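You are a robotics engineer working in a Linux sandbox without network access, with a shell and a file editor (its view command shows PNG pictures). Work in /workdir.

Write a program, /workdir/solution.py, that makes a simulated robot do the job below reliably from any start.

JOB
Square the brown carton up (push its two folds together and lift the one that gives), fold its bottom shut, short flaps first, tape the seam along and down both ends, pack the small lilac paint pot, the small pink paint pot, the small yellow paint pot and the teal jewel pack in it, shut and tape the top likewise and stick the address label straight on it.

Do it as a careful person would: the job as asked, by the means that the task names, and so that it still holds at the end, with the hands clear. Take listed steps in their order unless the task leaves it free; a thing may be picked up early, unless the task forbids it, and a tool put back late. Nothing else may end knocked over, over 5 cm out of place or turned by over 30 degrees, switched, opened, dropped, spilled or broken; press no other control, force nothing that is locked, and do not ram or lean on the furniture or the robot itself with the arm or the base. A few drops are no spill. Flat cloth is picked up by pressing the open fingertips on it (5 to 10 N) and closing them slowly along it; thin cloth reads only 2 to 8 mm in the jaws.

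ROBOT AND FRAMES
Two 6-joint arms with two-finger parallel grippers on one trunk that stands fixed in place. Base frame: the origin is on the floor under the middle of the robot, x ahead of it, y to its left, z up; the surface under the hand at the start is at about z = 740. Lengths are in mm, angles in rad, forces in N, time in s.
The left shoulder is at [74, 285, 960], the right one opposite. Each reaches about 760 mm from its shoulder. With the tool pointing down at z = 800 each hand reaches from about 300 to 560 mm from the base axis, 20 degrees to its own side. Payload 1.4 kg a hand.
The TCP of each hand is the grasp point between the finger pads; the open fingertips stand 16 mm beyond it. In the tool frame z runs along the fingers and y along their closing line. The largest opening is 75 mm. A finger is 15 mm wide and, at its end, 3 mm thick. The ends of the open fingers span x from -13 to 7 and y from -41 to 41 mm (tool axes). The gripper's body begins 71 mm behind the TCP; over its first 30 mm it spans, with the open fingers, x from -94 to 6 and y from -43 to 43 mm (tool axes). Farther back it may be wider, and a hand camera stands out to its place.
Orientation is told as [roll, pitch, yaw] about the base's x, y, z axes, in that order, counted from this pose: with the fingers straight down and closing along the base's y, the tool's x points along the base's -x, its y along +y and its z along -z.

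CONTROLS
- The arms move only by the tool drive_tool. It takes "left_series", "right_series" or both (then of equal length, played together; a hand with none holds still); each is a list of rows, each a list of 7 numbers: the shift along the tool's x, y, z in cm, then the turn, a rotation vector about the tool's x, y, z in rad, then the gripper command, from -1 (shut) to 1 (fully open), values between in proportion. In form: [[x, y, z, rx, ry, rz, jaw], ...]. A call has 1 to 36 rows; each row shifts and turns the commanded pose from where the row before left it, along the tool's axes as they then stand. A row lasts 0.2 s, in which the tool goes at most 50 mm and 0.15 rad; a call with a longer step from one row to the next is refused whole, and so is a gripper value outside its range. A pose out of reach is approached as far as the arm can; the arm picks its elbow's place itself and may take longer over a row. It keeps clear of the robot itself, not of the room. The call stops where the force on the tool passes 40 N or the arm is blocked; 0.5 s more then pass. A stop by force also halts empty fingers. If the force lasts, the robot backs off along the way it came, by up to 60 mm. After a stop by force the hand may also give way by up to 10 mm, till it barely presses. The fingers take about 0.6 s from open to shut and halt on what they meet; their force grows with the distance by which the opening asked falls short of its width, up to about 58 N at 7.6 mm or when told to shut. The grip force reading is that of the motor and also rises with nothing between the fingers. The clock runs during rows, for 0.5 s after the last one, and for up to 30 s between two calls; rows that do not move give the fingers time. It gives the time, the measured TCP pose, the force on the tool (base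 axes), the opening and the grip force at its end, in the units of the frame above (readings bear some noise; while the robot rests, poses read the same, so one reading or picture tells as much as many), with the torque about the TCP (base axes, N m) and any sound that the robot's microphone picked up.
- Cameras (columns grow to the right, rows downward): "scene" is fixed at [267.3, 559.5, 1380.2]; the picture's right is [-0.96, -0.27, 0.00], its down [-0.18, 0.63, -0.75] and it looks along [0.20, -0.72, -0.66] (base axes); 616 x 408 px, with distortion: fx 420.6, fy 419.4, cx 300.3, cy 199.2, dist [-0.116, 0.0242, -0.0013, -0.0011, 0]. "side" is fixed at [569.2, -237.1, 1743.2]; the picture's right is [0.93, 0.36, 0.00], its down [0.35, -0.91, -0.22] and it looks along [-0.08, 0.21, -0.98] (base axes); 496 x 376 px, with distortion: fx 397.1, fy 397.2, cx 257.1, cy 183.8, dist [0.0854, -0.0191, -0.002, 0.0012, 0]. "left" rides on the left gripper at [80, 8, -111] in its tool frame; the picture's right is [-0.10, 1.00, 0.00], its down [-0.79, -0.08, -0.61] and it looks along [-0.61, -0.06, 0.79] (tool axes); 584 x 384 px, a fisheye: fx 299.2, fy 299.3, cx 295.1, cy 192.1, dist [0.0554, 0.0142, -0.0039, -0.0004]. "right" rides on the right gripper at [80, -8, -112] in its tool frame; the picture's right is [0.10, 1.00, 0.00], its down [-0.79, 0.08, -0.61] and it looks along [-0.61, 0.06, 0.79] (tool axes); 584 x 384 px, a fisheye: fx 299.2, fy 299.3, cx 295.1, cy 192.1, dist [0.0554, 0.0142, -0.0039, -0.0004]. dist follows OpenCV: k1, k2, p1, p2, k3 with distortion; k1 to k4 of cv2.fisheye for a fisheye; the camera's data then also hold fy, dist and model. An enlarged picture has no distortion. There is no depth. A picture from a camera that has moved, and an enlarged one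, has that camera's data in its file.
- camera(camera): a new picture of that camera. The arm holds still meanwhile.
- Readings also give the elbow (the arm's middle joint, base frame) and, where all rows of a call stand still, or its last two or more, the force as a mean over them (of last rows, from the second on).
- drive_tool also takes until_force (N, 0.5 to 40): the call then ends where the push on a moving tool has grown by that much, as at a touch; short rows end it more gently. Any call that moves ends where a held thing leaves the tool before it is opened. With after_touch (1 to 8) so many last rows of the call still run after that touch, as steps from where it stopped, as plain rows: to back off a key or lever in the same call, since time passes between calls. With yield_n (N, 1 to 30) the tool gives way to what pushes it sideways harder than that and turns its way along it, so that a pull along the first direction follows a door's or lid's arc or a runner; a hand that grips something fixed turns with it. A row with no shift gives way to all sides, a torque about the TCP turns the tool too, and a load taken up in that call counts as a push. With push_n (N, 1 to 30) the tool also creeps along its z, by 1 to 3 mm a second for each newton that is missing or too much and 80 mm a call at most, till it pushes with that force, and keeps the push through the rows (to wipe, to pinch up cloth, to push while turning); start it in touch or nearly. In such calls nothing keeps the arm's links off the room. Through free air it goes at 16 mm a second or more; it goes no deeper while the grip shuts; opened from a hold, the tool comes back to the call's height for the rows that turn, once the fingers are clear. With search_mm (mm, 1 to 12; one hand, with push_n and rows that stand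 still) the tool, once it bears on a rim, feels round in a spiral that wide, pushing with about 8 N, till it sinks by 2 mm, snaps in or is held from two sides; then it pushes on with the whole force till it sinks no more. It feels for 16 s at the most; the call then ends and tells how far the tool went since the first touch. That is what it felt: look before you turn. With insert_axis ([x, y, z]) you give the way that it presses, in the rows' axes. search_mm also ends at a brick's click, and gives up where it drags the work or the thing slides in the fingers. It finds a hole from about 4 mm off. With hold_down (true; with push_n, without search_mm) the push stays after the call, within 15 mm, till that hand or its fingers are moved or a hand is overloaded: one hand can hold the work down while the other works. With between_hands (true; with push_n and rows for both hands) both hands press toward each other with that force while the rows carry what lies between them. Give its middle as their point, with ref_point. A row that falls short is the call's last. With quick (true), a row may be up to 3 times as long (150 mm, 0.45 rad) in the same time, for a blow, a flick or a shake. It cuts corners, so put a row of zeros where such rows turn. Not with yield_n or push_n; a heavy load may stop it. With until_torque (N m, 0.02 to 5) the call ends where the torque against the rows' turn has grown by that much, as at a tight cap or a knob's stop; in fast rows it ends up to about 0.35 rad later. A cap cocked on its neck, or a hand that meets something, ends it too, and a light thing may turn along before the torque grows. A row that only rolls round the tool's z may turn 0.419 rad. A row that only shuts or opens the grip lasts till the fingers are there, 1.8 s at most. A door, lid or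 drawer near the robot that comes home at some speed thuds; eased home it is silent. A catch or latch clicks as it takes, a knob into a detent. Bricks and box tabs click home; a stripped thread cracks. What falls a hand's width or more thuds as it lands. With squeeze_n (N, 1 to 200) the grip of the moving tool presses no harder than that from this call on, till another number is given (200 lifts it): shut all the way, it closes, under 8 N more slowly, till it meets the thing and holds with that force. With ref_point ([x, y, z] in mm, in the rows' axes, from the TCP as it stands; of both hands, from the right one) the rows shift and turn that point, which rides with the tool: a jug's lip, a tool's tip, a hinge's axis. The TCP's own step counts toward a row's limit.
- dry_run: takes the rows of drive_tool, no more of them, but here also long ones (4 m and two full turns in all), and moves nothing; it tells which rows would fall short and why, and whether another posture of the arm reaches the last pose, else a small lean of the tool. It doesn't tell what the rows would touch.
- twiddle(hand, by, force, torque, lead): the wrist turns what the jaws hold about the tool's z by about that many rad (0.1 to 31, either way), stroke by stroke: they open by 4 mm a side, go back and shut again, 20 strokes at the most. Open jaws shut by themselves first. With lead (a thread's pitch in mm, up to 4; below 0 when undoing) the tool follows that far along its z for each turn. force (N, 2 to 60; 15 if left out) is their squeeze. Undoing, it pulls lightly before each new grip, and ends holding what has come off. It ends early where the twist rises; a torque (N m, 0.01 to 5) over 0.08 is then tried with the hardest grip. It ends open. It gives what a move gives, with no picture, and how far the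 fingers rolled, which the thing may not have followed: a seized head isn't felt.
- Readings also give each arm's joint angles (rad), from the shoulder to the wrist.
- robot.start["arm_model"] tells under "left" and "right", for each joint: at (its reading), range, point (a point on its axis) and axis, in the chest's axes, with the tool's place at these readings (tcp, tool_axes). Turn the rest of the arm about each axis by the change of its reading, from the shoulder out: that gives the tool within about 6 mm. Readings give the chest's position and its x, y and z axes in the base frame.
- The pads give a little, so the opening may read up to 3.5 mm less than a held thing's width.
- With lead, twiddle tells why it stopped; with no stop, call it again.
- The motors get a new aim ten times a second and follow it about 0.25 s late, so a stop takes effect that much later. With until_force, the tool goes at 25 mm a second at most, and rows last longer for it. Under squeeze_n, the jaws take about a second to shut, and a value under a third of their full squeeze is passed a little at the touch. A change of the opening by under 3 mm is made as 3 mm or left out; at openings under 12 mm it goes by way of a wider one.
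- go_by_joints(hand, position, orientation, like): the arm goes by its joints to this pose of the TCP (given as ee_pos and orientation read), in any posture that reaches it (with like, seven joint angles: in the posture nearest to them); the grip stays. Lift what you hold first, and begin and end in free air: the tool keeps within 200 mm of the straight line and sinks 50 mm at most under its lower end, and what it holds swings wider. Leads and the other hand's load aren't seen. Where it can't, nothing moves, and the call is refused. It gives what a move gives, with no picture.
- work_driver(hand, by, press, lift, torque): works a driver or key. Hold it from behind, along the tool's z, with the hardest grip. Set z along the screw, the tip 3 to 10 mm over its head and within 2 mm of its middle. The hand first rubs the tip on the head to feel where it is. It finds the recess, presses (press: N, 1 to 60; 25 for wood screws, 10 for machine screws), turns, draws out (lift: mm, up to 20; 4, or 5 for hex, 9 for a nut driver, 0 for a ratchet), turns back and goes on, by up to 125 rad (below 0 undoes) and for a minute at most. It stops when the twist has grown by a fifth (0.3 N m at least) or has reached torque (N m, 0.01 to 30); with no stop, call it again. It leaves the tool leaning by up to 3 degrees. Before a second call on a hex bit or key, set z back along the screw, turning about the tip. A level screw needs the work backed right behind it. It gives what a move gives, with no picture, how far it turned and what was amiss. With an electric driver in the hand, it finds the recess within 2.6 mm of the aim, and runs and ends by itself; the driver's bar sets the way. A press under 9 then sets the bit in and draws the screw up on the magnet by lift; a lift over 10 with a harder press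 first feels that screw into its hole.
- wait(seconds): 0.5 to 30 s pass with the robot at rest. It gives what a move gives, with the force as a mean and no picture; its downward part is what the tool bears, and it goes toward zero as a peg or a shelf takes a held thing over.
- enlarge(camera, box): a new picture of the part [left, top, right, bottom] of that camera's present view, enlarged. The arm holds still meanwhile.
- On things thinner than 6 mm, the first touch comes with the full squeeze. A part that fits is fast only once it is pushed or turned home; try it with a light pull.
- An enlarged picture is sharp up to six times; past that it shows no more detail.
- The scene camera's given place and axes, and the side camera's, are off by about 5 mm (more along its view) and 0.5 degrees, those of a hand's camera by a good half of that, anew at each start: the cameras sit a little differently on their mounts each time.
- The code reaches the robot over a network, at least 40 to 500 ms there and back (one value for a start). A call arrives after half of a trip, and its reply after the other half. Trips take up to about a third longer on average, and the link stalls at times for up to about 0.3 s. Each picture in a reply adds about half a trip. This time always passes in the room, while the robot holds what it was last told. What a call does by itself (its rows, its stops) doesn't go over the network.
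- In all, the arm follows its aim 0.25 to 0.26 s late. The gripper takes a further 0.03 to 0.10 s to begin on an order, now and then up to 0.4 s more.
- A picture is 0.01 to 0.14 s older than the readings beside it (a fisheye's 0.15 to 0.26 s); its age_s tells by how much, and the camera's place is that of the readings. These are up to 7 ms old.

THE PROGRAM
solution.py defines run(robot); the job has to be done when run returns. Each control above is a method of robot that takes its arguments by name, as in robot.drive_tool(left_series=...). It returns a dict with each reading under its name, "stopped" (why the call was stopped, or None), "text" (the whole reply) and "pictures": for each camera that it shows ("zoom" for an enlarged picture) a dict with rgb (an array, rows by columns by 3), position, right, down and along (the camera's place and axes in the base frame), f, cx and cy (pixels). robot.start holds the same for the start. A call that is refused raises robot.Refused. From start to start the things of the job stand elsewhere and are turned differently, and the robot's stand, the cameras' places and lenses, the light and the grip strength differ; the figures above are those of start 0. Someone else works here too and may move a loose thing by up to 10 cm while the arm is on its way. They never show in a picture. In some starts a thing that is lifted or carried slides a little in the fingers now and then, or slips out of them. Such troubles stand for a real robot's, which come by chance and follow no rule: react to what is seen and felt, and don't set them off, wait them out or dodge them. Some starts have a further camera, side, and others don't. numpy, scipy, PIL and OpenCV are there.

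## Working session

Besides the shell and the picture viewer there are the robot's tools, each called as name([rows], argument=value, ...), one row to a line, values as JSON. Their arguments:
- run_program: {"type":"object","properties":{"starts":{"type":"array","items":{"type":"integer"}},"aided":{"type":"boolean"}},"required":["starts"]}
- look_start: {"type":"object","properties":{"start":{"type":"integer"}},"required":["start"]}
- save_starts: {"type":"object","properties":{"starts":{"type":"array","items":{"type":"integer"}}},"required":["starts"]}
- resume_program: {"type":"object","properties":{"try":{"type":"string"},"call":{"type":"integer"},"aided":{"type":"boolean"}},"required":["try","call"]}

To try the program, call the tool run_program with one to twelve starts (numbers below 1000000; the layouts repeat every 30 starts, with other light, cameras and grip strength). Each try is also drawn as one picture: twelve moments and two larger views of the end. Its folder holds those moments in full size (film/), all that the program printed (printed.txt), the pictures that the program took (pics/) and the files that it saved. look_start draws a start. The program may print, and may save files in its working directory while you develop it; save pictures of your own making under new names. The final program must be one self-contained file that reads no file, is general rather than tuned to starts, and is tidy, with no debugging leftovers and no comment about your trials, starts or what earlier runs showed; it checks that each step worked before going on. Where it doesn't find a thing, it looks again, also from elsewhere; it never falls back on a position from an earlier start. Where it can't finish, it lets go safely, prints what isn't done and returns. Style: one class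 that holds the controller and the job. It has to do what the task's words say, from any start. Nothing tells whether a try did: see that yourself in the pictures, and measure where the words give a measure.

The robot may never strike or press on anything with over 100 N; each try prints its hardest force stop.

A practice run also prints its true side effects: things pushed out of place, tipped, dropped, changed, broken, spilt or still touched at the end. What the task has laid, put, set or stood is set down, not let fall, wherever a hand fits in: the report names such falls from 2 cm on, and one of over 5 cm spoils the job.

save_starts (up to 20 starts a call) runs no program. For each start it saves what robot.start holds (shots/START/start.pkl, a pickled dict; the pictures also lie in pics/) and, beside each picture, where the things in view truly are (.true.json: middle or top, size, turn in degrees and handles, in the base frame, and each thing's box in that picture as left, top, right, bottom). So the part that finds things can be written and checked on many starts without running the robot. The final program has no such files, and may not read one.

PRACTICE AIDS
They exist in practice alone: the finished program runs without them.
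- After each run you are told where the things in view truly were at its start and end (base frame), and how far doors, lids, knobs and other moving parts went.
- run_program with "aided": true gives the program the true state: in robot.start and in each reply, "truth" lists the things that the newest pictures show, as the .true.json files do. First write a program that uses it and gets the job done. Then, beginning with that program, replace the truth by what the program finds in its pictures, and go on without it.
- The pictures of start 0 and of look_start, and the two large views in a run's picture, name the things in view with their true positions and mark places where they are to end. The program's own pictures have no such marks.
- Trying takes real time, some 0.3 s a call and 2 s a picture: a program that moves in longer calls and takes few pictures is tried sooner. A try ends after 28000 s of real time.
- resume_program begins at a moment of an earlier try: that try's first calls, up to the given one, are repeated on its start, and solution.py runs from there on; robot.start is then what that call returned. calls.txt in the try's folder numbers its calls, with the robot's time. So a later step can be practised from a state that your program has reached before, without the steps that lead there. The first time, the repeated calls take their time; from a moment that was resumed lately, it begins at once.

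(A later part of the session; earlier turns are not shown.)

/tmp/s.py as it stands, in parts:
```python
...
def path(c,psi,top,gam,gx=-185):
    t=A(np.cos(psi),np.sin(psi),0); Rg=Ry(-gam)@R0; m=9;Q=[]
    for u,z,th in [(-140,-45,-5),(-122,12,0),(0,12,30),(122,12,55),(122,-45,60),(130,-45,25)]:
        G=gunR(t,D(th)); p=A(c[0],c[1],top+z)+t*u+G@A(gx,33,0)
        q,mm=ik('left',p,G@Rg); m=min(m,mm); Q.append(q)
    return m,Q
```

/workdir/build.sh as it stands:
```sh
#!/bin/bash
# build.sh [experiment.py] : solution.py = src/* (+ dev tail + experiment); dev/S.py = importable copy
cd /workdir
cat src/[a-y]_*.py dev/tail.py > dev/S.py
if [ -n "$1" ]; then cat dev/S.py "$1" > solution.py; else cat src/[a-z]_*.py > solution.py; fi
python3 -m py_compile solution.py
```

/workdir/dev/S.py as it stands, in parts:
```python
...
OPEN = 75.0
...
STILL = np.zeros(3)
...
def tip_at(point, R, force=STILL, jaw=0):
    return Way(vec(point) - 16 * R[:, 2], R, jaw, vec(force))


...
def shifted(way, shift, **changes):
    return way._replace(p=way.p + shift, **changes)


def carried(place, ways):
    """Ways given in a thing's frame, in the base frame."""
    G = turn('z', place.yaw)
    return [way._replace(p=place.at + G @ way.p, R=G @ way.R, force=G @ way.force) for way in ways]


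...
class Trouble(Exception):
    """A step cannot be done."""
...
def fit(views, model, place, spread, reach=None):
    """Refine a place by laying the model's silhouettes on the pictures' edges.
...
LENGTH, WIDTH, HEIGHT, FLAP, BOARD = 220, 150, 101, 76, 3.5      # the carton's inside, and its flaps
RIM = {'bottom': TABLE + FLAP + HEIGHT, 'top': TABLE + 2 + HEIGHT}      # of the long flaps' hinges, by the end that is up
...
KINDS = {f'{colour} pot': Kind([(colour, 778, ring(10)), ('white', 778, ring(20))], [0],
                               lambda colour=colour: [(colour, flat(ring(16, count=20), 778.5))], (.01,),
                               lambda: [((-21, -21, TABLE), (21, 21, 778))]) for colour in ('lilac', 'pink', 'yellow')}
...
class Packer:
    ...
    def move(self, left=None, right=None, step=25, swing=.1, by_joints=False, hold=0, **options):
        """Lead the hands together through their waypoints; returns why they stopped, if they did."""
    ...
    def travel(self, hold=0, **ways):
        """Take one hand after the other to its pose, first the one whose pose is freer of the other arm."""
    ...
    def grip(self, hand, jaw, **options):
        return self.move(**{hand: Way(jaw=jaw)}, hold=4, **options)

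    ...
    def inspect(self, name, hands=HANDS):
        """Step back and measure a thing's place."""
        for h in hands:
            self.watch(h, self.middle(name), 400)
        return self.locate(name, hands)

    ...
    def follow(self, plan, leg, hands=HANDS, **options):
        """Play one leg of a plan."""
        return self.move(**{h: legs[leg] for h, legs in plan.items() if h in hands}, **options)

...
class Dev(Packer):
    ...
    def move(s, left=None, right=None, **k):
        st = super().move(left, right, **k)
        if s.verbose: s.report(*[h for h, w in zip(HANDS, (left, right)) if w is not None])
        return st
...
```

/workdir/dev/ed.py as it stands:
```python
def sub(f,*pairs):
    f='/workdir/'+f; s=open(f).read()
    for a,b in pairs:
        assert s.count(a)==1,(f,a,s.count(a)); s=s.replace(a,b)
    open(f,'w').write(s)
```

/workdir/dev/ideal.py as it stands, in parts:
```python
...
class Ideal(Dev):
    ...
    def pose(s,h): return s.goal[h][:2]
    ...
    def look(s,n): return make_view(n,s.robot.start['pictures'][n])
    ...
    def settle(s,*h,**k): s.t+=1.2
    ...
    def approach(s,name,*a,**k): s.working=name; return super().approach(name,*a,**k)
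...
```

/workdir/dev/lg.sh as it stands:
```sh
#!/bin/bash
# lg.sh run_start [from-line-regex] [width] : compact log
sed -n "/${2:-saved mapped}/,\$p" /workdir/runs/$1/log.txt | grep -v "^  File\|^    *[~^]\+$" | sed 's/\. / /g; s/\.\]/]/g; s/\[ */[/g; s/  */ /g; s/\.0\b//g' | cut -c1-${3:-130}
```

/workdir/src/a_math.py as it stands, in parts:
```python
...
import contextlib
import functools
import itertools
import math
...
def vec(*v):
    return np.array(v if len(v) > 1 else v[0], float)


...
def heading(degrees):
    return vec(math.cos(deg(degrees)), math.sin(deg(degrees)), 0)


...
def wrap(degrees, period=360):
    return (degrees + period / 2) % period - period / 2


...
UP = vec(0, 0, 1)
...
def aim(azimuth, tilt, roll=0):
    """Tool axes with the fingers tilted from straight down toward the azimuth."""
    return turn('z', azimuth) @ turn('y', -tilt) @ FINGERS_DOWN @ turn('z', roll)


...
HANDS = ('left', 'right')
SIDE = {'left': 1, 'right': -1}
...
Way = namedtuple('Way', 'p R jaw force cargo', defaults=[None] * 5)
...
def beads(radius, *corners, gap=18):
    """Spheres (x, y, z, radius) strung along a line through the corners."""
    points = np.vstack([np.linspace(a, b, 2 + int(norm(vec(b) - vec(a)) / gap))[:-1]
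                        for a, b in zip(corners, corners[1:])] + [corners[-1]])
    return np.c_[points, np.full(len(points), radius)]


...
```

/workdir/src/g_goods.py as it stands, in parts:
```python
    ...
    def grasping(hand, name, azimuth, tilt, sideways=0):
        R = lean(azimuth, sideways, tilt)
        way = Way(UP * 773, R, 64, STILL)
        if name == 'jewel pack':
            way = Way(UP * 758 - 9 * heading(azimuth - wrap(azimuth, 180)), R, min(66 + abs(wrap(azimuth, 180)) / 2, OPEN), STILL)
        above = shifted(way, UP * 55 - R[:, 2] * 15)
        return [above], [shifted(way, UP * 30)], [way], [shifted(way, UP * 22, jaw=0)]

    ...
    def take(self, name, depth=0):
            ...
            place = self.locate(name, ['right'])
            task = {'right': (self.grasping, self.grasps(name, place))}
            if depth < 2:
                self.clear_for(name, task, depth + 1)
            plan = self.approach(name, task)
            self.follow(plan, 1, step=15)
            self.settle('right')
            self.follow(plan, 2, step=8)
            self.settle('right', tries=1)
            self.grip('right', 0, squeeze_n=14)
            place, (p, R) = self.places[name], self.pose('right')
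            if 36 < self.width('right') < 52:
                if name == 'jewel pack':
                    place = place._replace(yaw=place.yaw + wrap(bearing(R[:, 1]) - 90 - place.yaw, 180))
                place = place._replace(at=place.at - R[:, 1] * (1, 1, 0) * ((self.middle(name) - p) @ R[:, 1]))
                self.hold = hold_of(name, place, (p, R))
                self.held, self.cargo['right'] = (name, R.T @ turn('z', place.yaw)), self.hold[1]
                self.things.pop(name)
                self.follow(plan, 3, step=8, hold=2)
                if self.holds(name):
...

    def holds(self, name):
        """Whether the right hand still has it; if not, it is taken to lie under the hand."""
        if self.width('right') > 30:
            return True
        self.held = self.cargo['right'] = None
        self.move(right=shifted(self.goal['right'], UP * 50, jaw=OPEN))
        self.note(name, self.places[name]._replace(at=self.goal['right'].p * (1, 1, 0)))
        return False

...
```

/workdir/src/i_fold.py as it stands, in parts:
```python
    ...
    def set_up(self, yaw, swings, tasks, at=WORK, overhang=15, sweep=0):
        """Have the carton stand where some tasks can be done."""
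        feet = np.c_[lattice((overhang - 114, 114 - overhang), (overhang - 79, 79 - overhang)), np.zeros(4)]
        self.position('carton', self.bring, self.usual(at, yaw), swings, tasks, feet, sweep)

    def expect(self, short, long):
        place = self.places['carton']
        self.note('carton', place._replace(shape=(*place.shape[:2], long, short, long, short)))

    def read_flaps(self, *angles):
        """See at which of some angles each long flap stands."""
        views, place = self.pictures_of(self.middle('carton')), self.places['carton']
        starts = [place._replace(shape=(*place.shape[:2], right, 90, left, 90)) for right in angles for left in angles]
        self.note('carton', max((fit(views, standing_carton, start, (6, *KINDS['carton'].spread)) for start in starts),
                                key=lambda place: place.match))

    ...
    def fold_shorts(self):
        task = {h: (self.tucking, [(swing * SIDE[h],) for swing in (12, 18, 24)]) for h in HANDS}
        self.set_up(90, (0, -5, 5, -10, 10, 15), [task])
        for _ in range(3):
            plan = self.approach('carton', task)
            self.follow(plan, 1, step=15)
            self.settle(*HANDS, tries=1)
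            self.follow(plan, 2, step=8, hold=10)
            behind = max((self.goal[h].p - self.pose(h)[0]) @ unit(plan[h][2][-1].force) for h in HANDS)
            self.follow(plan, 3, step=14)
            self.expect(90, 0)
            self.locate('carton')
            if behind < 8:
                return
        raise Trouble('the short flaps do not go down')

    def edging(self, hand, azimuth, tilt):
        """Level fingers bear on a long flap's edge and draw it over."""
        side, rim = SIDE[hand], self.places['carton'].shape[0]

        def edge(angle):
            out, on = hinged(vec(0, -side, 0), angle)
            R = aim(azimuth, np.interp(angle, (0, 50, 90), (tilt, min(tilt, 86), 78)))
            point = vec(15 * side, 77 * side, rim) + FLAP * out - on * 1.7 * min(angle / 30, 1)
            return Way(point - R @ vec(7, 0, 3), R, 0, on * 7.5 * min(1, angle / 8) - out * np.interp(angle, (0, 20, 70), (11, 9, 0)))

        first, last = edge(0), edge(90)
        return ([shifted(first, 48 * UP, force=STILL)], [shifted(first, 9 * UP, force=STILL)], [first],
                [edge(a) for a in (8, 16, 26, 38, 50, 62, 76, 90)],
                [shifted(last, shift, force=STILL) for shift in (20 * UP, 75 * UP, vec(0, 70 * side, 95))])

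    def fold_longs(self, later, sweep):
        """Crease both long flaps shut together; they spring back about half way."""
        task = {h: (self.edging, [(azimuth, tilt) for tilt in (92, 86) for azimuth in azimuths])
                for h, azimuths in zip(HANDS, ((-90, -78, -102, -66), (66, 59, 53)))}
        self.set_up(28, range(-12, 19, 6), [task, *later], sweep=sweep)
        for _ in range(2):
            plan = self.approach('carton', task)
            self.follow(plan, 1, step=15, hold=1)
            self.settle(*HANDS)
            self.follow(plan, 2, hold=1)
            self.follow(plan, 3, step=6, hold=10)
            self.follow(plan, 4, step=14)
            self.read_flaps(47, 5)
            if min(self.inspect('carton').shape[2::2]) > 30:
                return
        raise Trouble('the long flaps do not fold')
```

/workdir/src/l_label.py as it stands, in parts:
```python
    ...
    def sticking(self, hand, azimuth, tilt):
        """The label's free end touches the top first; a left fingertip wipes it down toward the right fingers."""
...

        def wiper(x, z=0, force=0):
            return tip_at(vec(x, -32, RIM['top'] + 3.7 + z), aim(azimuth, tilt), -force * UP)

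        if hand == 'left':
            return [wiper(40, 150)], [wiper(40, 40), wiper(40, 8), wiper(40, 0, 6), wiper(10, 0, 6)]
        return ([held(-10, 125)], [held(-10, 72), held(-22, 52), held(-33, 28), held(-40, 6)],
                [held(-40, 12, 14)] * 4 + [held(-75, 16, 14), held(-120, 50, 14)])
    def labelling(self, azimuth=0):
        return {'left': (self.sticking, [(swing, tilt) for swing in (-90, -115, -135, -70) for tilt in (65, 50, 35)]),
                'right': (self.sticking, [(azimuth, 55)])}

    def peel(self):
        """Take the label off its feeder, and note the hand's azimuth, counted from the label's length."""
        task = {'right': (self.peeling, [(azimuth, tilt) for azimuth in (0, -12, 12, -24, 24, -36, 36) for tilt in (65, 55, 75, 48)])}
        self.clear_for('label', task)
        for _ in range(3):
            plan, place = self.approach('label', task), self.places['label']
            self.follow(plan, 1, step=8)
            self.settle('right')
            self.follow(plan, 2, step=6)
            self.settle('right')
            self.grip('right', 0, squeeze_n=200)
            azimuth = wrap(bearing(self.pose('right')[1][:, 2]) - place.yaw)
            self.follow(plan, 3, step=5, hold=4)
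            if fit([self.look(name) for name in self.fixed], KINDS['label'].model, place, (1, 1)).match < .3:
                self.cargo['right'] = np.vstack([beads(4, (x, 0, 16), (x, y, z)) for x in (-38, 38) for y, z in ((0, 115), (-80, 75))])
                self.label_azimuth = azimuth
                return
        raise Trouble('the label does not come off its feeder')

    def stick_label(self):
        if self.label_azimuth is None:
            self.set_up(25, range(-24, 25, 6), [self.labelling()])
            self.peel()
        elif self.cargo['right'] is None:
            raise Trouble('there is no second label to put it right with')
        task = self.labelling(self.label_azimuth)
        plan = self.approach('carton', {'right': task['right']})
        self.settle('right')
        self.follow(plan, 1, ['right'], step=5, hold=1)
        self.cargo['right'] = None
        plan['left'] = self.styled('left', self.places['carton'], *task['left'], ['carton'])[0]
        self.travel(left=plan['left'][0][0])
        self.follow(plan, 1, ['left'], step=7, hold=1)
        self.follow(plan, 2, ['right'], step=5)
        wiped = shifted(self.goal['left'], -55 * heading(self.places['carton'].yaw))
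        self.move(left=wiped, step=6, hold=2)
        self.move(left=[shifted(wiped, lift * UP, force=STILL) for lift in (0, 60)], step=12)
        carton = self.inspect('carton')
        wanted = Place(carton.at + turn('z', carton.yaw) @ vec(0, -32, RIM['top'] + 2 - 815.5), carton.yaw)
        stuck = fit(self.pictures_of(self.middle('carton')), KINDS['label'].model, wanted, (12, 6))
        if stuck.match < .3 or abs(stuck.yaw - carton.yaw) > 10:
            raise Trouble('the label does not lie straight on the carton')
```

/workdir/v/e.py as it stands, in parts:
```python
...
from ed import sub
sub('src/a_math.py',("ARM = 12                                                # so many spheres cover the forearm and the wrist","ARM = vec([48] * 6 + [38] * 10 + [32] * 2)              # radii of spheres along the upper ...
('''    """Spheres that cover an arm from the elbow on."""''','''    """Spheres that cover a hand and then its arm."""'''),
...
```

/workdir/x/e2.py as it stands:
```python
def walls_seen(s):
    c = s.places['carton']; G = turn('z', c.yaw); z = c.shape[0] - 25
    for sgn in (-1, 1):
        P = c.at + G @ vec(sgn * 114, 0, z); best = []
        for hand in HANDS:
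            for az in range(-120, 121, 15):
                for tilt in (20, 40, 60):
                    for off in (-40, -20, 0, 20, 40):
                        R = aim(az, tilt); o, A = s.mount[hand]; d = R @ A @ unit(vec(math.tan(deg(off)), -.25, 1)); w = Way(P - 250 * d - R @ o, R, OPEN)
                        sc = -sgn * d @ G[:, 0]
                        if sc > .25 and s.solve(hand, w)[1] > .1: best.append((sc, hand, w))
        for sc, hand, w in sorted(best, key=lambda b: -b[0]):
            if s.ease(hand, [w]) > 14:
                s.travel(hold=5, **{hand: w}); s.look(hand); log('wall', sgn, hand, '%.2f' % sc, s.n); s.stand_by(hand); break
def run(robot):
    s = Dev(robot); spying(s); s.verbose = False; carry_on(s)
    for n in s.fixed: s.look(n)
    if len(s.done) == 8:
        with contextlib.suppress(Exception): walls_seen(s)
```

```bash
cd /workdir; cat src/f_plan.py; dev/lg.sh 095_start2 '.' 120 | grep -E 'saw blank|station' | cut -c1-70
```

```text
    # ------------------------------------------------------------ planning
    # A recipe gives, for a hand and a style, some legs: lists of ways in the frame of the thing worked on.
    # A task holds a recipe and the styles to choose from for each hand that takes part.

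    def styled(self, hand, place, recipe, styles, ignore, floor=-math.inf):
        """The legs of the first style that leaves a hand ample room, or else of the best, and that room."""
        best = None
        for style in styles:
            legs = [carried(place, leg) for leg in recipe(hand, *style)]
            value = self.ease(hand, sum(legs, []), ignore, floor)
            if value > floor:
                best, floor = legs, value
            if floor >= AMPLE:
                break
        return best, floor

    def rehearse(self, name, place, tasks, ignore=(), floor=-math.inf):
        """The least room that some tasks leave with the thing at that place, and the spheres that the arms pass."""
        least, passed = math.inf, [NOTHING]
        for task in tasks:
            for h, (recipe, styles) in task.items():
                legs, value = self.styled(h, place, recipe, styles, (name, 'table', *HANDS, *ignore), floor)
                if legs is None:
                    return floor, None
                least = min(least, value)
                passed += [self.spheres(h, self.solve(h, way)[0], way) for way in sum(legs, [])]
        return least, np.vstack(passed)

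    @staticmethod
    def on_the_way(name, start, end, sweep, count=5):
        """The blocks of a thing at some places between two; at the last it also sweeps so far ahead."""
        change = np.r_[(end.at - start.at)[:2], end.yaw - start.yaw, np.zeros(len(start.shape))]
        way = [blocks_of(name, nudged(start, change * share)) for share in np.linspace(0, 1, count + int(abs(change[2]) / 25))]
        return way[:-1] + [way[-1] + blocks_of(name, end._replace(at=end.at + sweep * heading(end.yaw))) * (sweep > 0)]

    def in_the_way(self, passed, blocks):
        """Those of the goods that stand in the way of some spheres and blocks, the nearest first."""
        names = [name for name in GOODS if name in self.things and
                 min(room(passed, self.things[name]).min(), room(shell(self.things[name]), blocks).min(initial=99)) < 10]
        return sorted(names, key=lambda name: norm(self.middle(name) - BASE['right']))

    def footing(self, place, feet):
        """How far the points on which a thing has to rest lie inside the table's edges."""
        return self.inset(place.at + feet @ turn('z', place.yaw).T).min()

    def passage(self, name, end, fixtures, feet):
        """The room that a thing has on its way to a place, and its first stop: that place, or one clear of an obstacle."""
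        def room_between(a, b):
            first, *rest = (room(shell(blocks), fixtures) for blocks in self.on_the_way(name, a, b, 0, 8))
            return AMPLE + 2 * (np.min(rest, 0) - np.minimum(first, 9)).min()

        now = self.places[name]
        best = room_between(now, end), end
        for shift in np.vstack([ring(45, count=8), ring(85, count=8)]):
            stop = now._replace(at=now.at + vec(*shift, 0))
            if best[0] < AMPLE - 6 and self.footing(stop, feet) > -10 and room_between(now, stop) > AMPLE - 2:
                best = max(best, (min(AMPLE, room_between(stop, end)) - 4, stop), key=lambda way: way[0])
        return best

    def choose_station(self, name, ideal, swings, tasks, feet, sweep, bonus, reach=150):
        """A place near the ideal one at which a thing stands firm and the tasks can be done, and the first stop on the way."""
        now = self.places[name]
        fixtures = [CHEST] + [b for other, blocks in self.things.items() if other not in (name, *GOODS) for b in blocks]
        steps = np.arange(-reach, reach + 1, 25)
        wishes = [(math.hypot(x, y, 3 * swing), now._replace(at=ideal.at + vec(x, y, 0), yaw=ideal.yaw + swing))
                  for x, y, swing in itertools.product(steps, steps, swings) if math.hypot(x, y) <= reach]
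        if min(swings) - 8 < now.yaw - ideal.yaw < max(swings) + 8:
            wishes.append((math.hypot(norm(now.at - ideal.at), 3 * (now.yaw - ideal.yaw)) - bonus, now))
        best, least = None, 600
        for cost, place in sorted(wishes, key=lambda wish: wish[0]):
            floor = AMPLE - (least - cost) / 15
            value = min(AMPLE, self.footing(place, feet))
            if value > floor:
                way = self.on_the_way(name, now, place, sweep)
                value = min(value, room(shell(way[-1]), fixtures).min() + 5)
            if value > floor:
                left, passed = self.rehearse(name, place, tasks, GOODS, floor)
                value = min(value, left)
            if value > floor:
                left, stop = self.passage(name, place, fixtures, feet)
                cost += 15 * (AMPLE - min(value, left)) + 50 * len(self.in_the_way(passed, sum(way, [])))
                if cost < least:
                    best, least = (place, stop), cost
        if best is None:
            raise Trouble(f'there is no room on the table to work on the {name}')
        return best

    def approach(self, name, task, ignore=()):
        """Take the hands to the start of a task and look again from there; returns each hand's legs."""
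        for _ in range(4):
            place, plan = self.places[name], {}
            for h, (recipe, choice) in task.items():
                plan[h], value = self.styled(h, place, recipe, choice, (name, 'table', *HANDS, *ignore))
                if value < -15:
                    raise Trouble(f'the {h} hand cannot get at the {name}')
            for h in HANDS:
                if h not in task and self.cargo[h] is None:
                    self.stand_by(h)
            self.travel(hold=4, **{h: legs[0][0] for h, legs in plan.items()})
            now = self.track(self.pictures_of(self.middle(name)), name)
            if now is None:
                now = self.inspect(name, [h for h in HANDS if self.cargo[h] is None])
                if norm(now.at - place.at) < 8 and abs(now.yaw - place.yaw) < 4:
                    self.travel(**{h: legs[0][0] for h, legs in plan.items()})
            self.note(name, now)
            if norm(now.at - place.at) < 8 and abs(now.yaw - place.yaw) < 4:
                return self.moved_along(plan, place, now)
        raise Trouble(f'the {name} does not stay put')

    @staticmethod
    def moved_along(plan, old, new):
        change = Place(new.at - turn('z', new.yaw - old.yaw) @ old.at, new.yaw - old.yaw)
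        return {h: [carried(change, leg) for leg in legs] for h, legs in plan.items()}

    def follow(self, plan, leg, hands=HANDS, **options):
        """Play one leg of a plan."""
        return self.move(**{h: legs[leg] for h, legs in plan.items() if h in hands}, **options)

#30 t48 > choose_station blank (400 30 95°) 0 70
 station (350 -70 79°) 
#83 saw blank (389 2 89°) [2] m0.81 err [-4.1 -3.2] -0.7°
#93 saw blank (359 -73 77°) [1] m0.75 err [-7.8 -5.6] 0.4°
#93 t157 > choose_station blank (400 30 95°) 0 100
 station (359 -73 77°) stay
#99 saw blank (361 -71 77°) [2] m0.77 err [-6.4 -4.3] 0.2°
#116 saw blank (363 -67 77°) [22] m0.81 err [-6 -4.4] 0.5°
#122 saw blank (363 -69 76°) [22] m0.75 err [-5.7 -5.6] -0.2°
#146 saw blank (366 -69 73°) [92] m0.80 err [-2.9 -3.3] -1°
#152 saw blank (367 -70 73°) [93] m0.75 err [-2.5 -3.8] -0.6°
```

```bash
cd /workdir; cat src/e_find.py; cat dev/ideal.py
```

```text
    # ------------------------------------------------------------ keeping track of things

    def inset(self, points):
        """How far points lie inside the table's near and side edges."""
        own = (points - self.table.at) @ turn('z', self.table.yaw)
        return np.minimum(own[..., 0], np.minimum(own[..., 1], self.table.shape[0] - own[..., 1]))

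    def note(self, name, place):
        self.places[name], self.things[name] = place, blocks_of(name, place)
        return place

    def forget(self, name):
        self.things.pop(name, None)
        return self.places.pop(name)

    def search(self, views, name, allowed=True):
        """Find a thing anywhere on the table."""
        kind = KINDS[name]
        for guess in scout(views, kind.marks, kind.yaws, (self.inset(MAP) > 10) & allowed):
            if guess.match > .05:
                place = fit(views, kind.model, guess._replace(shape=(2,) * (name == 'blank')), (5, *kind.spread))
                if place.match > kind.least - .05 and place.doubt[:2].max() < 4:
                    return place
        return None

    def map_table(self, shots):
        """Find the table and everything on it, and level the calibration by them."""
        shots, found = [self.tinted(shot) for shot in shots], {}
        small = ('tape gun', 'label', *GOODS)
        for names, reaches in ((small[:1], (20, 14, 10, 7, 5, 4)), (small, (8, 6, 4, 3, 3)), ((*small, 'blank', 'card'), ())):
            views = [self.place(shot) for shot in shots]
            self.table = table_frame(views)
            found.update((name, place) for name in names if name not in found
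                         for place in [self.search(views, name)] if place)
            self.level(shots, found, reaches)
        for name, place in found.items():
            self.note(name, fit(views, KINDS[name].model, place, (2, *KINDS[name].spread)))
        corner, axes, width = self.table.at, turn('z', self.table.yaw), self.table.shape[0]
        self.things['room'] = [block(corner, axes, (-900, -500, 0), (1500, 2, 2000))]
        beside = ((MAP - corner) @ axes)[(votes(views, 'teal', TABLE + 20) > .3) & (self.inset(MAP) < 0)]
        beside = beside[(beside[:, 0] > 0) & (beside[:, 1] > width)]
        if len(beside) > 100:
            low, high = np.percentile(beside, (1, 99), 0)
            self.things['room'].append(block(corner, axes, (*low[:2] - 10, 0), (*high[:2] + 10, TABLE + 45)))
        for h in HANDS:
            self.goal[h] = Way(*self.pose(h), *self.goal[h][2:])

    def pictures_of(self, point):
        """Views from the fixed cameras, and from the hand cameras that face a point."""
        names = list(self.fixed)
        for h in HANDS:
            (p, R), (offset, axes) = self.pose(h), self.mount[h]
            if unit(point - p - R @ offset) @ R @ axes[:, 2] > .55:
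                names.append(h)
        return [self.look(name) for name in names]

    def watch(self, hand, point, distance, aside=0):
        """Take a hand to where its camera has a clear view of a point."""
        offset, axes = self.mount[hand]
        ahead = bearing(point - BASE[hand]) + aside
        for share, tilt, swing in itertools.product((1, .8, 1.25, 1.6), (25, 10, 40, 55, 0), (0, 20, -20, 40, -40)):
            R = aim(ahead - SIDE[hand] * swing, tilt)
            way = Way(point - R @ (axes @ unit((0, -.3, 1)) * distance * share + offset), R, OPEN, STILL)
            if self.ease(hand, [way], floor=25) > 25:
                with contextlib.suppress(Trouble):
                    return self.travel(hold=4, **{hand: way})
                break
        return self.travel(hold=4, **{hand: PARK[hand]})

    def middle(self, name):
        blocks = self.things[name]
        return np.mean([b.centre for b in blocks], 0)

    def track(self, views, name):
        """A thing's place in some views: where it was last, or else near there. None if it is not made out."""
        def best(starts, spread):
            return max((fit(views, kind.model, start, spread) for start in starts), key=lambda place: place.match)

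        kind, last = KINDS[name], self.places[name]
        found = [best([last], (6, *kind.spread))]
        if name == 'blank' and found[0].match < .75:
            found.append(best([last._replace(shape=(opening,)) for opening in (2, 12, 25, 40, 55, 70, 85)], (14, 6, 6)))
        if max(place.match for place in found) < (.62 if name == 'carton' else .72):
            near = norm(MAP - last.at) < 280
            if name in ('blank', 'carton'):
                lump = [('brown', TABLE + 12 + (self.middle(name)[2] - TABLE) * .8, np.vstack([ring(35), ring(75)]))]
                peak = (next(scout(views, lump, [0], (self.inset(MAP) > 0) & near)).at - self.middle(name))[:2]
                for shape in [last.shape] + [place.shape for place in found[1:] if abs(place.shape[0] - last.shape[0]) > 10]:
                    starts = [nudged(last._replace(shape=shape), np.r_[xy, yaw, np.zeros(len(shape))])
                              for yaw in (0, -20, 20, -40, 40) for xy in np.vstack([(0, 0), peak, peak + ring(45, count=6)])]
                    found.append(best([best(starts, np.r_[30, 15, np.minimum(kind.spread[1:], 2)])], (6, *kind.spread)))
            if name != 'carton':
                found += filter(None, [self.search(views, name, near)])
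        place = max(found, key=lambda place: place.match)
        if norm(place.at - last.at) > 6:
            place = best([place], (6, *kind.spread))
        return place if place.match > kind.least and place.doubt[:2].max() < 2.2 else None

    def locate(self, name, hands=HANDS):
        """Measure a thing's place anew; where that fails, some hands go to look from elsewhere."""
        for aside in (0, 35, -35, None):
            place = self.track(self.pictures_of(self.middle(name)), name)
            if place:
                return self.note(name, place)
            if aside is not None:
                for h in hands:
                    self.watch(h, self.middle(name), 400, aside)
        raise Trouble(f'the {name} is not to be seen')

    def inspect(self, name, hands=HANDS):
        """Step back and measure a thing's place."""
        for h in hands:
            self.watch(h, self.middle(name), 400)
        return self.locate(name, hands)

    def tell_apart(self, states):
        """Of some places, each under the name of its kind, keep the one that the pictures bear out; returns that name."""
        for name, place in states.items():
            self.note(name, place)
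        middle = np.mean([self.middle(name) for name in states], 0)
        for aside in (0, 35, -35):
            for h in HANDS:
                self.watch(h, middle, 400, aside)
            views = self.pictures_of(middle)
            found = {name: place for name in states for place in [self.track(views, name)] if place}
            if found:
                for name in states:
                    self.forget(name)
                name = max(found, key=lambda name: found[name].match)
                self.note(name, found[name])
                return name
        raise Trouble('the carton is not to be seen')

    def seek(self, name):
        """Look all over the table for a thing that has not been seen."""
        for x, y in ((200, 150), (400, 150), (120, 330), (300, 380), (150, 750), (400, 750)):
            point = self.table.at + turn('z', self.table.yaw) @ vec(x, y, TABLE)
            self.watch('right' if y < 500 else 'left', point, 330)
            place = self.search(self.pictures_of(point), name)
            if place:
                return self.note(name, place)
        raise Trouble(f'the {name} is nowhere to be seen')

"""python3 ../dev/ideal.py [layouts] [-v] : the whole job with an ideal robot; reports reach and clearance problems"""
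from see1 import *
import see1, io
def _fit(views,model,place,spread,reach=None):
    f=sys._getframe(1).f_code.co_name
    return place._replace(match=0 if f=='peel' else 1-.01*(len(place.shape)==6 and (place.shape[2]==5)+(place.shape[4]==5))-(len(place.shape)==2 and place.shape[0]!=0)*.1)
import S as SS
SS.fit=_fit
class Ideal(Dev):
    verbose=None; t=0
    def call(s,control,**k):
        s.t+=k.get('seconds',.3); s.reply=dict(s.reply,t=s.t); return s.reply
    def pose(s,h): return s.goal[h][:2]
    def width(s,h): return s.goal[h].jaw or (21.8 if h=='left' else 43)
    def look(s,n): return make_view(n,s.robot.start['pictures'][n])
    def track(s,v,name): return s.places[name]._replace(doubt=None)
    def settle(s,*h,**k): s.t+=1.2
    def save(s,name=''): pass
    def play(s,plans,**k):
        st=[f.name for f in traceback.extract_stack() if f.filename.endswith('S.py') and f.name not in('move','g','_follow','follow','swing_to','attempt')]
        leg=[f.frame.f_locals['leg'] for f in __import__('inspect').stack(0) if f.function=='_follow']
        free='travel' in st or 'convey' in st; worst={}
        for steps in zip(*plans.values()):
            for h,(c,w,b) in zip(plans,steps): s.command[h],s.goal[h],s.bias[h]=c,w,b
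            for h,(c,w,b) in zip(plans,steps):
                q,m=s.solve(h,w); names=['table','chest','shoulder','arm']+[n for n,bs in s.things.items() for _ in bs]; g=s.gaps(h,q,Way(),() if free else ('table',))
                qc=inverse(h,*c)[0]; cb=body(chain(h,qc),w.jaw); o=HANDS[h=='left']; ob=body(chain(o,inverse(o,*s.command[o])[0]),s.goal[o].jaw)
                for n,v in list(zip(names,g))+[('margin',100*m+2),('cmdchest',clearance(cb,CHEST).min()+8),('cmdarm',(spatial.distance.cdist(cb[:,:3],ob[:,:3])-cb[:,3:]-ob[:,3]).min())]:
                    if v<0 and (free or n not in (s.working,'blank','carton') and not(n=='table' and s.cargo[h] is not None)) and v<worst.get((h,n),0): worst[h,n]=v
        worst={k:v for k,v in worst.items() if v<{'blank':-8,'arm':-29}.get(k[1],-3) or k[1] in('margin','cmdarm','cmdchest')}
        if worst: s.out.append(f' !{[n for n in st if n not in ("travel","approach","position")][-1]}{leg or ""} '+' '.join(f'{h[0]}:{n}{v:.0f}' for (h,n),v in worst.items()))
        s.t+=.2*len(next(iter(plans.values())))+.8; s.heard+='rip'+'snap'*(getattr(s,'stop',None) is not None and tuple(s.stop[:3:2])==(132,25)); s.reply=dict(s.reply,t=s.t)
    def approach(s,name,*a,**k): s.working=name; return super().approach(name,*a,**k)
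    def choose_station(s,name,*a,**k):
        t=time.process_time(); r=Packer.choose_station(s,name,*a,**k); f=[x.name for x in traceback.extract_stack() if x.name not in('g','position','set_up','choose_station')][-1]
        v=s.rehearse(name,r[0],a[2],GOODS)[0]
        if r[0] is not s.places[name] or v<8 or time.process_time()-t>4: s.out.append(f'{f[-5:]}{brief(r[0])}{min(v,14):.0f}'+('' if r[1] is r[0] else ' via'+brief(r[1]))+('' if r[0] is not s.places[name] else ' stay')+(f' cpu{time.process_time()-t:.0f}' if time.process_time()-t>4 else ''))
        return r
    def stage(s,st):
        r=Packer.stage(s,st); s.out.append('%.1f'%r[0]) if r[0]<1 else 0; return r
    def tell_apart(s,st):
        s.forget('blank'); s.note('carton',st['carton']); [s.watch(h,s.middle('carton'),400) for h in HANDS]; return 'carton'
    def feel_gun(s): s.hold_gun(vec(-199,33.7,759.5),aim(180,3))
    def relocate(s,name,*a): p=s.places[name]; r=super().relocate(name,*a); s.out.append('reloc '+name.split()[0]+'(%d %d>%d %d)'%(*p.at[:2],*s.places[name].at[:2])); return r
STEPS=[('erect',),('close_bottom',),('flip',),('pack',),('close_top',),('stick_label',),('return_gun',)]
def setup(n):
    s,_=mapped(n,Ideal); s.out=[]; s.working=None; s.packed=[]; s.heard=''; s.gun_grip=GUN_GRIP; s.taped=s.stop=None; s.depth=0; s.gun_home=s.places['tape gun']
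    s.things['room'][0]=block(s.table.at,turn('z',s.table.yaw),(-900,-500,0),(1500,2,2000))
    for h in HANDS: s.goal[h]=PARK[h]._replace(jaw=OPEN,force=STILL); s.command[h]=PARK[h][:2]
    s.close_bottom=lambda:s.close(s.turning(),50); s.close_top=lambda:s.close(s.labelling())
    return s
def job(n):
    s=setup(n); t0=time.process_time()
    for step in STEPS:
        try: getattr(s,step[0])(*step[1:])
        except Exception as e:
            s.out.append(f'FAILED {step[0]} {e!r} '+str([(f.name,f.lineno) for f in traceback.extract_tb(e.__traceback__) if f.name!='g'][-4:])); break
    return f'== {n}: sim {s.t:.0f} cpu {time.process_time()-t0:.0f}: '+'; '.join(k for k,_ in itertools.groupby(s.out)).replace(';   !','\n   !')
if __name__=='__main__':
    ns=[int(a) for a in sys.argv[1:] if a.isdigit()] or LAYS
    for r in pmap(job,ns): print(r)
```

```bash
cd /workdir; python3 - <<'E'
import sys; sys.path.insert(0,'dev')
from ed import sub
sub('src/g_goods.py',
("way = Way(UP * 758 - 9 * heading(azimuth - wrap(azimuth, 180)), R, min(66 + abs(wrap(azimuth, 180)) / 2, OPEN), STILL)",
 "skew = wrap(azimuth, 180)\n            way = Way(UP * (758 + abs(sideways) / 2) - 9 * heading(azimuth - skew), R, min(66 + abs(skew) / 2, OPEN), STILL)"),
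("""            self.settle('right', tries=1)
            self.grip('right', 0, squeeze_n=14)
""","""            self.settle('right', tries=1)
            self.relieve('right')
            self.grip('right', 0, squeeze_n=14)
"""),
("""    def holds(self, name):""",'''    def relieve(self, hand):
        """Let a hand that has met the table early stop pressing on it, so that its fingers can move."""
        short = self.pose(hand)[0][2] - self.goal[hand].p[2]
        if short > 3:
            self.move(**{hand: shifted(self.goal[hand], (short + 1) * UP)}, hold=1)

    def holds(self, name):'''))
sub('src/i_fold.py',
('''        """Level fingers bear on a long flap's edge and draw it over."""
        side, rim = SIDE[hand], self.places['carton'].shape[0]
''','''        """Level fingers bear on a long flap's edge and draw it over; the right flap leads, so that the fingertips pass."""
        side, shape = SIDE[hand], self.places['carton'].shape
        rim, now = shape[0], min(shape[3 + side], 50) * (shape[3 + side] > 12)
'''),
("first, last = edge(0), edge(90)","first, last = edge(now), edge(90)\n        angles = (8, 16, 26, 38) + ((45, 50, 62, 76, 90) if hand == 'left' else (50, 62, 76, 90, 90))"),
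("[edge(a) for a in (8, 16, 26, 38, 50, 62, 76, 90)],","[edge(max(angle, now)) for angle in angles],"),
("""        for _ in range(2):
            plan = self.approach('carton', task)
            self.follow(plan, 1, step=15, hold=1)""","""        for _ in range(3):
            plan = self.approach('carton', task)
            self.follow(plan, 1, step=15, hold=1)"""),
("""            self.follow(plan, 4, step=14)
            self.read_flaps(47, 5)
            if min(self.inspect('carton').shape[2::2]) > 30:
                return
""","""            short = max(self.pose(h)[0][2] - plan[h][3][-1].p[2] for h in HANDS)
            self.follow(plan, 4, step=14)
            self.read_flaps(47, 5)
            if min(self.inspect('carton').shape[2::2]) > 30 and short < 15:
                return
            if short > 15:
                self.expect(90, .55 * math.degrees(math.acos(min(short / FLAP, 1))))
            if short > 60:
                break
"""))
sub('src/l_label.py',
('''        def wiper(x, z=0, force=0):
            return tip_at(vec(x, -32, RIM['top'] + 3.7 + z), aim(azimuth, tilt), -force * UP)

        if hand == 'left':
            return [wiper(40, 150)], [wiper(40, 40), wiper(40, 8), wiper(40, 0, 6), wiper(10, 0, 6)]
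''','''        def wiper(x, z=0, force=0, y=0):
            return tip_at(vec(x, y - 32, RIM['top'] + 3.7 + z), aim(azimuth, tilt), -force * UP)

        def stroke(y):
            return [wiper(44, 14, 0, y), wiper(44, 5, 0, y), wiper(44, 0, 5, y), wiper(-40, 0, 5, y), wiper(-40, 0, 0, y), wiper(-40, 14, 0, y)]

        if hand == 'left':
            return ([wiper(44, 150)], [wiper(44, 40), wiper(44, 8), wiper(44, 0, 6), wiper(10, 0, 6)],
                    [wiper(-46, 0, 6), wiper(-46), wiper(-46, 14)] + stroke(20) + stroke(-20) + [wiper(-40, 60)])
'''),
("""            if fit([self.look(name) for name in self.fixed], KINDS['label'].model, place, (1, 1)).match < .3:
                self.cargo['right'] = np.vstack([beads(4, (x, 0, 16), (x, y, z)) for x in (-38, 38) for y, z in ((0, 115), (-80, 75))])
                self.label_azimuth = azimuth
                return
""","""            self.cargo['right'] = np.vstack([beads(4, (x, 0, 16), (x, y, z)) for x in (-38, 38) for y, z in ((0, 115), (-80, 75))])
            self.label_azimuth = azimuth
            self.travel(hold=4, right=carried(self.places['carton'], self.sticking('right', azimuth, 55)[0])[0])
            if not self.label_on_feeder():
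                return
            self.cargo['right'] = self.label_azimuth = None
"""),
("""    def peel(self):""","""    def label_on_feeder(self):
        return fit([self.look(name) for name in self.fixed], KINDS['label'].model, self.places['label'], (1, 1)).match > .4

    def peel(self):"""),
("""        if self.label_azimuth is None:
            self.set_up(25, range(-24, 25, 6), [self.labelling()])
            self.peel()
        elif self.cargo['right'] is None:
            raise Trouble('there is no second label to put it right with')
""","""        if self.cargo['right'] is None:
            if self.label_azimuth is not None and not self.label_on_feeder():
                raise Trouble('there is no second label to put it right with')
            self.set_up(25, range(-24, 25, 6), [self.labelling()])
            self.peel()
"""),
("""        wiped = shifted(self.goal['left'], -55 * heading(self.places['carton'].yaw))
        self.move(left=wiped, step=6, hold=2)
        self.move(left=[shifted(wiped, lift * UP, force=STILL) for lift in (0, 60)], step=12)
""","""        self.follow(plan, 2, ['left'], step=8)
"""))
sub('src/a_math.py',("import functools\n",""))
E
sed -i "s/match=0 if f=='peel'/match=0 if f=='label_on_feeder'/" dev/ideal.py; ./build.sh x/e2.py; cd v; export OMP_NUM_THREADS=1; ls map*.pkl | tr '\n' ' '; ls ../shots | tr '\n' ' '; time python3 ../dev/ideal.py 0 6 12 15 | cut -c1-900; cat ../dev/see1.py
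```

```text
map0.pkl map1.pkl map10.pkl map11.pkl map12.pkl map13.pkl map15.pkl map2.pkl map24.pkl map3.pkl map4.pkl map5.pkl map6.pkl map7.pkl map8.pkl map9.pkl 0 1 10 11 12 13 14 15 16 17 18 19 2 20 21 22 23 24 25 26 27 28 29 3 4 5 6 7 8 9 == 0: sim 1132 cpu 27: erect(375 30 87°)14 cpu9; reloc lilac(460 -258>460 -380); reloc yellow(529 -183>440 -300); longs(400 20 28°)14; 0.8; h_gun(408 464 70°)14; pack(380 -40 35°)14; pack(380 -40 52°)14; 0.4; 0.9; horts(400 20 90°)14; longs(400 20 28°)14; 0.8
== 6: sim 1169 cpu 38: erect(425 120 118°)14 via(349 131 149°) cpu16; reloc jewel(528 -150>560 -220); erect(425 120 118°)14; horts(425 45 90°)14; longs(425 45 28°)13; 1.0; h_gun(360 528 85°)14; pack(405 10 35°)14; pack(405 10 52°)14; 0.4; 0.9; reloc pink(706 -60>540 -200); horts(425 45 90°)14; longs(425 45 28°)14; 0.8
== 12: sim 1238 cpu 93: erect(350 120 93°)7 via(369 218 142°) cpu32; reloc pink(462 -84>540 -200); erect(375 144 93°)4 via(337 186 142°) cpu20; reloc lilac(599 -68>600 -260); erect(375 144 93°)4 cpu16; erect(400 94 109°)14; horts(400 45 95°)14; longs(400 45 28°)14; 0.9; h_gun(360 528 85°)14; pack(405 10 35°)14; pack(405 10 52°)14; 0.4; 0.9;  !take[2] r:label-13;  !grip r:label-8; reloc yellow(750 -80>540 -200); horts(400 45 95°)14; longs(400 45 28°)14; 0.9
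== 15: sim 544 cpu 16: erect(450 244 109°)14 via(240 412 138°) cpu4;  !watch r:room-26; reloc yellow(490 130>490 130); reloc lilac(525 216>600 -40); reloc lilac(600 -40>500 40); reloc jewel(616 121>616 121);  !slide_blank[2] l:chest-13 l:cmdchest-12;  !slide_blank[3] l:chest-13 l:cmdchest-16;  !slide_blank[4] l:chest-8 l:cmdchest-4; erect(450 244 109°)14; reloc lilac(500 40>500 40); reloc yellow(490 130>490 130); reloc jewel(616 121>616 121);  !slide_blank[1] l:chest-5 l:cmdchest-2;  !slide_blank[2] l:chest-13 l:cmdchest-12;  !slide_blank[3] l:chest-14 l:cmdchest-17 r:yellow pot-9; reloc lilac(500 40>260 280); reloc yellow(490 130>600 -40); reloc yellow(600 -40>600 -40); reloc jewel(616 121>616 121);  !convey r:room-20;  !set_down[1] r:room-20;  !set_down[2] r:room-20;  !grip r:room-27;  !set_down[3] r:room-27; reloc yellow(600 -40>600 -40);  !watch r:room-35; reloc jewel(616 121>616 121
from S import *
import lay,glob
def raw(n): return fetch(sorted(glob.glob(f'/workdir/runs/*_start{n}/shots.pkl'))[-1])
def packer(n,cls=Dev):
    shots,mount,T,fixed=raw(n)
    class R: start=lay.start(n)
    s=cls(R); s.mount=mount; s.T=dict(lay.truth(n),**T); return s,shots
def load(n):
    "bundle-adjusted packer (cached)"
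    f=f'/workdir/v/cal{n}.pkl'; s,shots=packer(n)
    if os.path.exists(f): s.__dict__.update(fetch(f)); return s,shots
    s.calibrate(shots); keep(f[:-4],{k:v for k,v in s.__dict__.items() if k not in('robot','reply')}); return s,shots
def classes(v):
    C=dict(green=(0,140,0),brown=(200,120,40),lilac=(160,100,255),pink=(255,80,200),yellow=(255,255,0),teal=(0,220,220),red=(255,0,0),white=(255,255,255),dark=(60,60,120))
    return np.clip(sum(likeness(v.tint,k)[...,None]*vec(c) for k,c in C.items()),0,255).astype(np.uint8)
def tr(T,name):
    if name=='tape gun':
        t=T['red tape gun']; G=turn('z',t['yaw']); return vec(t['centre'])+G@vec(141.5,-50,0),t['yaw']
    if name=='label': t=T['address label']; return vec(t['centre']),t['yaw']+90
    if name=='blank': t=T['brown carton']; return vec(t['centre']),t['yaw']+180
    t=[v for k,v in T.items() if k.endswith(name.replace(' pot',' paint pot'))][0]; return vec(t['centre']),t['yaw']
def pmap(f,xs):
    import multiprocessing as mp
    with mp.Pool(os.cpu_count()) as p: return p.map(f,xs,1)
LAYS=[int(f.split('start')[1].split('/')[0]) for f in glob.glob('/workdir/runs/*/shots.pkl')]; LAYS=sorted({n for n in LAYS if n<30})
def mapped(n,cls=Dev):
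    s,shots=packer(n,cls); s.__dict__.update(fetch(f'/workdir/v/map{n}.pkl')); return s,shots
def overlay(v,model,place,reach=4,zoom=3,pad=12):
    "crop of a view with model outline (blue) and found edges (yellow)"
    parts=posed(model,place); px=np.vstack([project(v,outline(f)).reshape(-1,2) for _,f in parts]); lo=np.clip(px.min(0)-pad,0,vec(v.rgb.shape[1::-1])-20).astype(int); hi=np.clip(px.max(0)+pad,lo+20,v.rgb.shape[1::-1]).astype(int)
    zoom=min(zoom,420/(hi-lo).max()); im=cv2.resize(v.rgb[lo[1]:hi[1],lo[0]:hi[0]],None,fx=zoom,fy=zoom,interpolation=cv2.INTER_CUBIC); P=lambda p:tuple(((p-lo+.5)*zoom).astype(int))
    for c,f in parts:
        shown,nrm,off=edges(v,c,f,reach)
        for p,k,o in zip(project(v,outline(f))[shown],nrm,off):
            cv2.circle(im,P(p),1,(0,80,255),-1)
            if np.isfinite(o): cv2.circle(im,P(p+k*o),1,(255,255,0),-1)
    return im
def best(views,model,place,cnt):
    by=edge_terms(views,model,place,4)[3]; k=np.bincount(by,minlength=len(views))/vec([norm(v.at-place.at-760*UP) for v in views]); return [views[i] for i in np.argsort(-k)[:cnt]]
def plan_view(s,extra=(),spheres=None,k=2.6,title=''):
    "top view, robot at the bottom"
    W,H=int(1300/k),int(900/k); im=np.full((H,W,3),255,np.uint8); P=lambda p:(int((680-p[1])/k),int((900-p[0])/k))
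    G=turn('z',s.table.yaw); cv2.fillPoly(im,[np.int32([P(s.table.at+G@vec(x,y,0)) for x,y in((0,0),(900,0),(900,s.table.shape[0]),(0,s.table.shape[0]))])],(215,235,215))
    def box(b,c): cv2.polylines(im,[np.int32([P(b.centre+b.R@(b.half*(x,y,0))) for x,y in((1,1),(1,-1),(-1,-1),(-1,1))])],True,c,1)
    C={'blank':(160,90,20),'carton':(160,90,20),'tape gun':(255,0,0),'lilac pot':(150,90,255),'pink pot':(255,60,200),'yellow pot':(200,170,0),'jewel pack':(0,170,170)}
    if spheres is not None:
        for q in spheres[spheres[:,2]-spheres[:,3]<820]: cv2.circle(im,P(q),max(1,int(q[3]/k)),(170,170,255),-1)
    for n,bs in s.things.items():
        for b in bs[:1] if n=='card' else bs: box(b,C.get(n,(0,0,0)))
    box(CHEST,(120,120,120))
    for b in extra: box(b,(0,0,255))
    for h in HANDS: cv2.circle(im,P(BASE[h]),int(50/k),(0,0,0),1)
    cv2.drawMarker(im,P(WORK),(0,0,0),0,8); cv2.putText(im,str(title),(4,14),0,.5,(0,0,0)); return im
def why(s,h,legs,ignore):
    "worst item of each leg"
    names=['table','chest','shoulder']+['arm']+[n for n,bs in s.things.items() if n not in ignore for b in bs]; o=[]
    for leg in legs:
        w=[]
        for k,way in enumerate(leg):
            q,m=s.solve(h,way); g=s.gaps(h,q,way,ignore); j=int(np.argmin(np.minimum(q-Q_MIN,Q_MAX-q)))
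            w+=[(g.min(),f'{names[g.argmin()][:4]}@{k}'),(100*m,f'j{j}@{k}' if abs(min((q-Q_MIN).min(),(Q_MAX-q).min())-m)<1e-6 else f'reach@{k}')]
        o.append('%.0f:%s'%min(w))
    return ' '.join(o)
real	2m1.395s
user	2m54.893s
sys	0m0.187s
```

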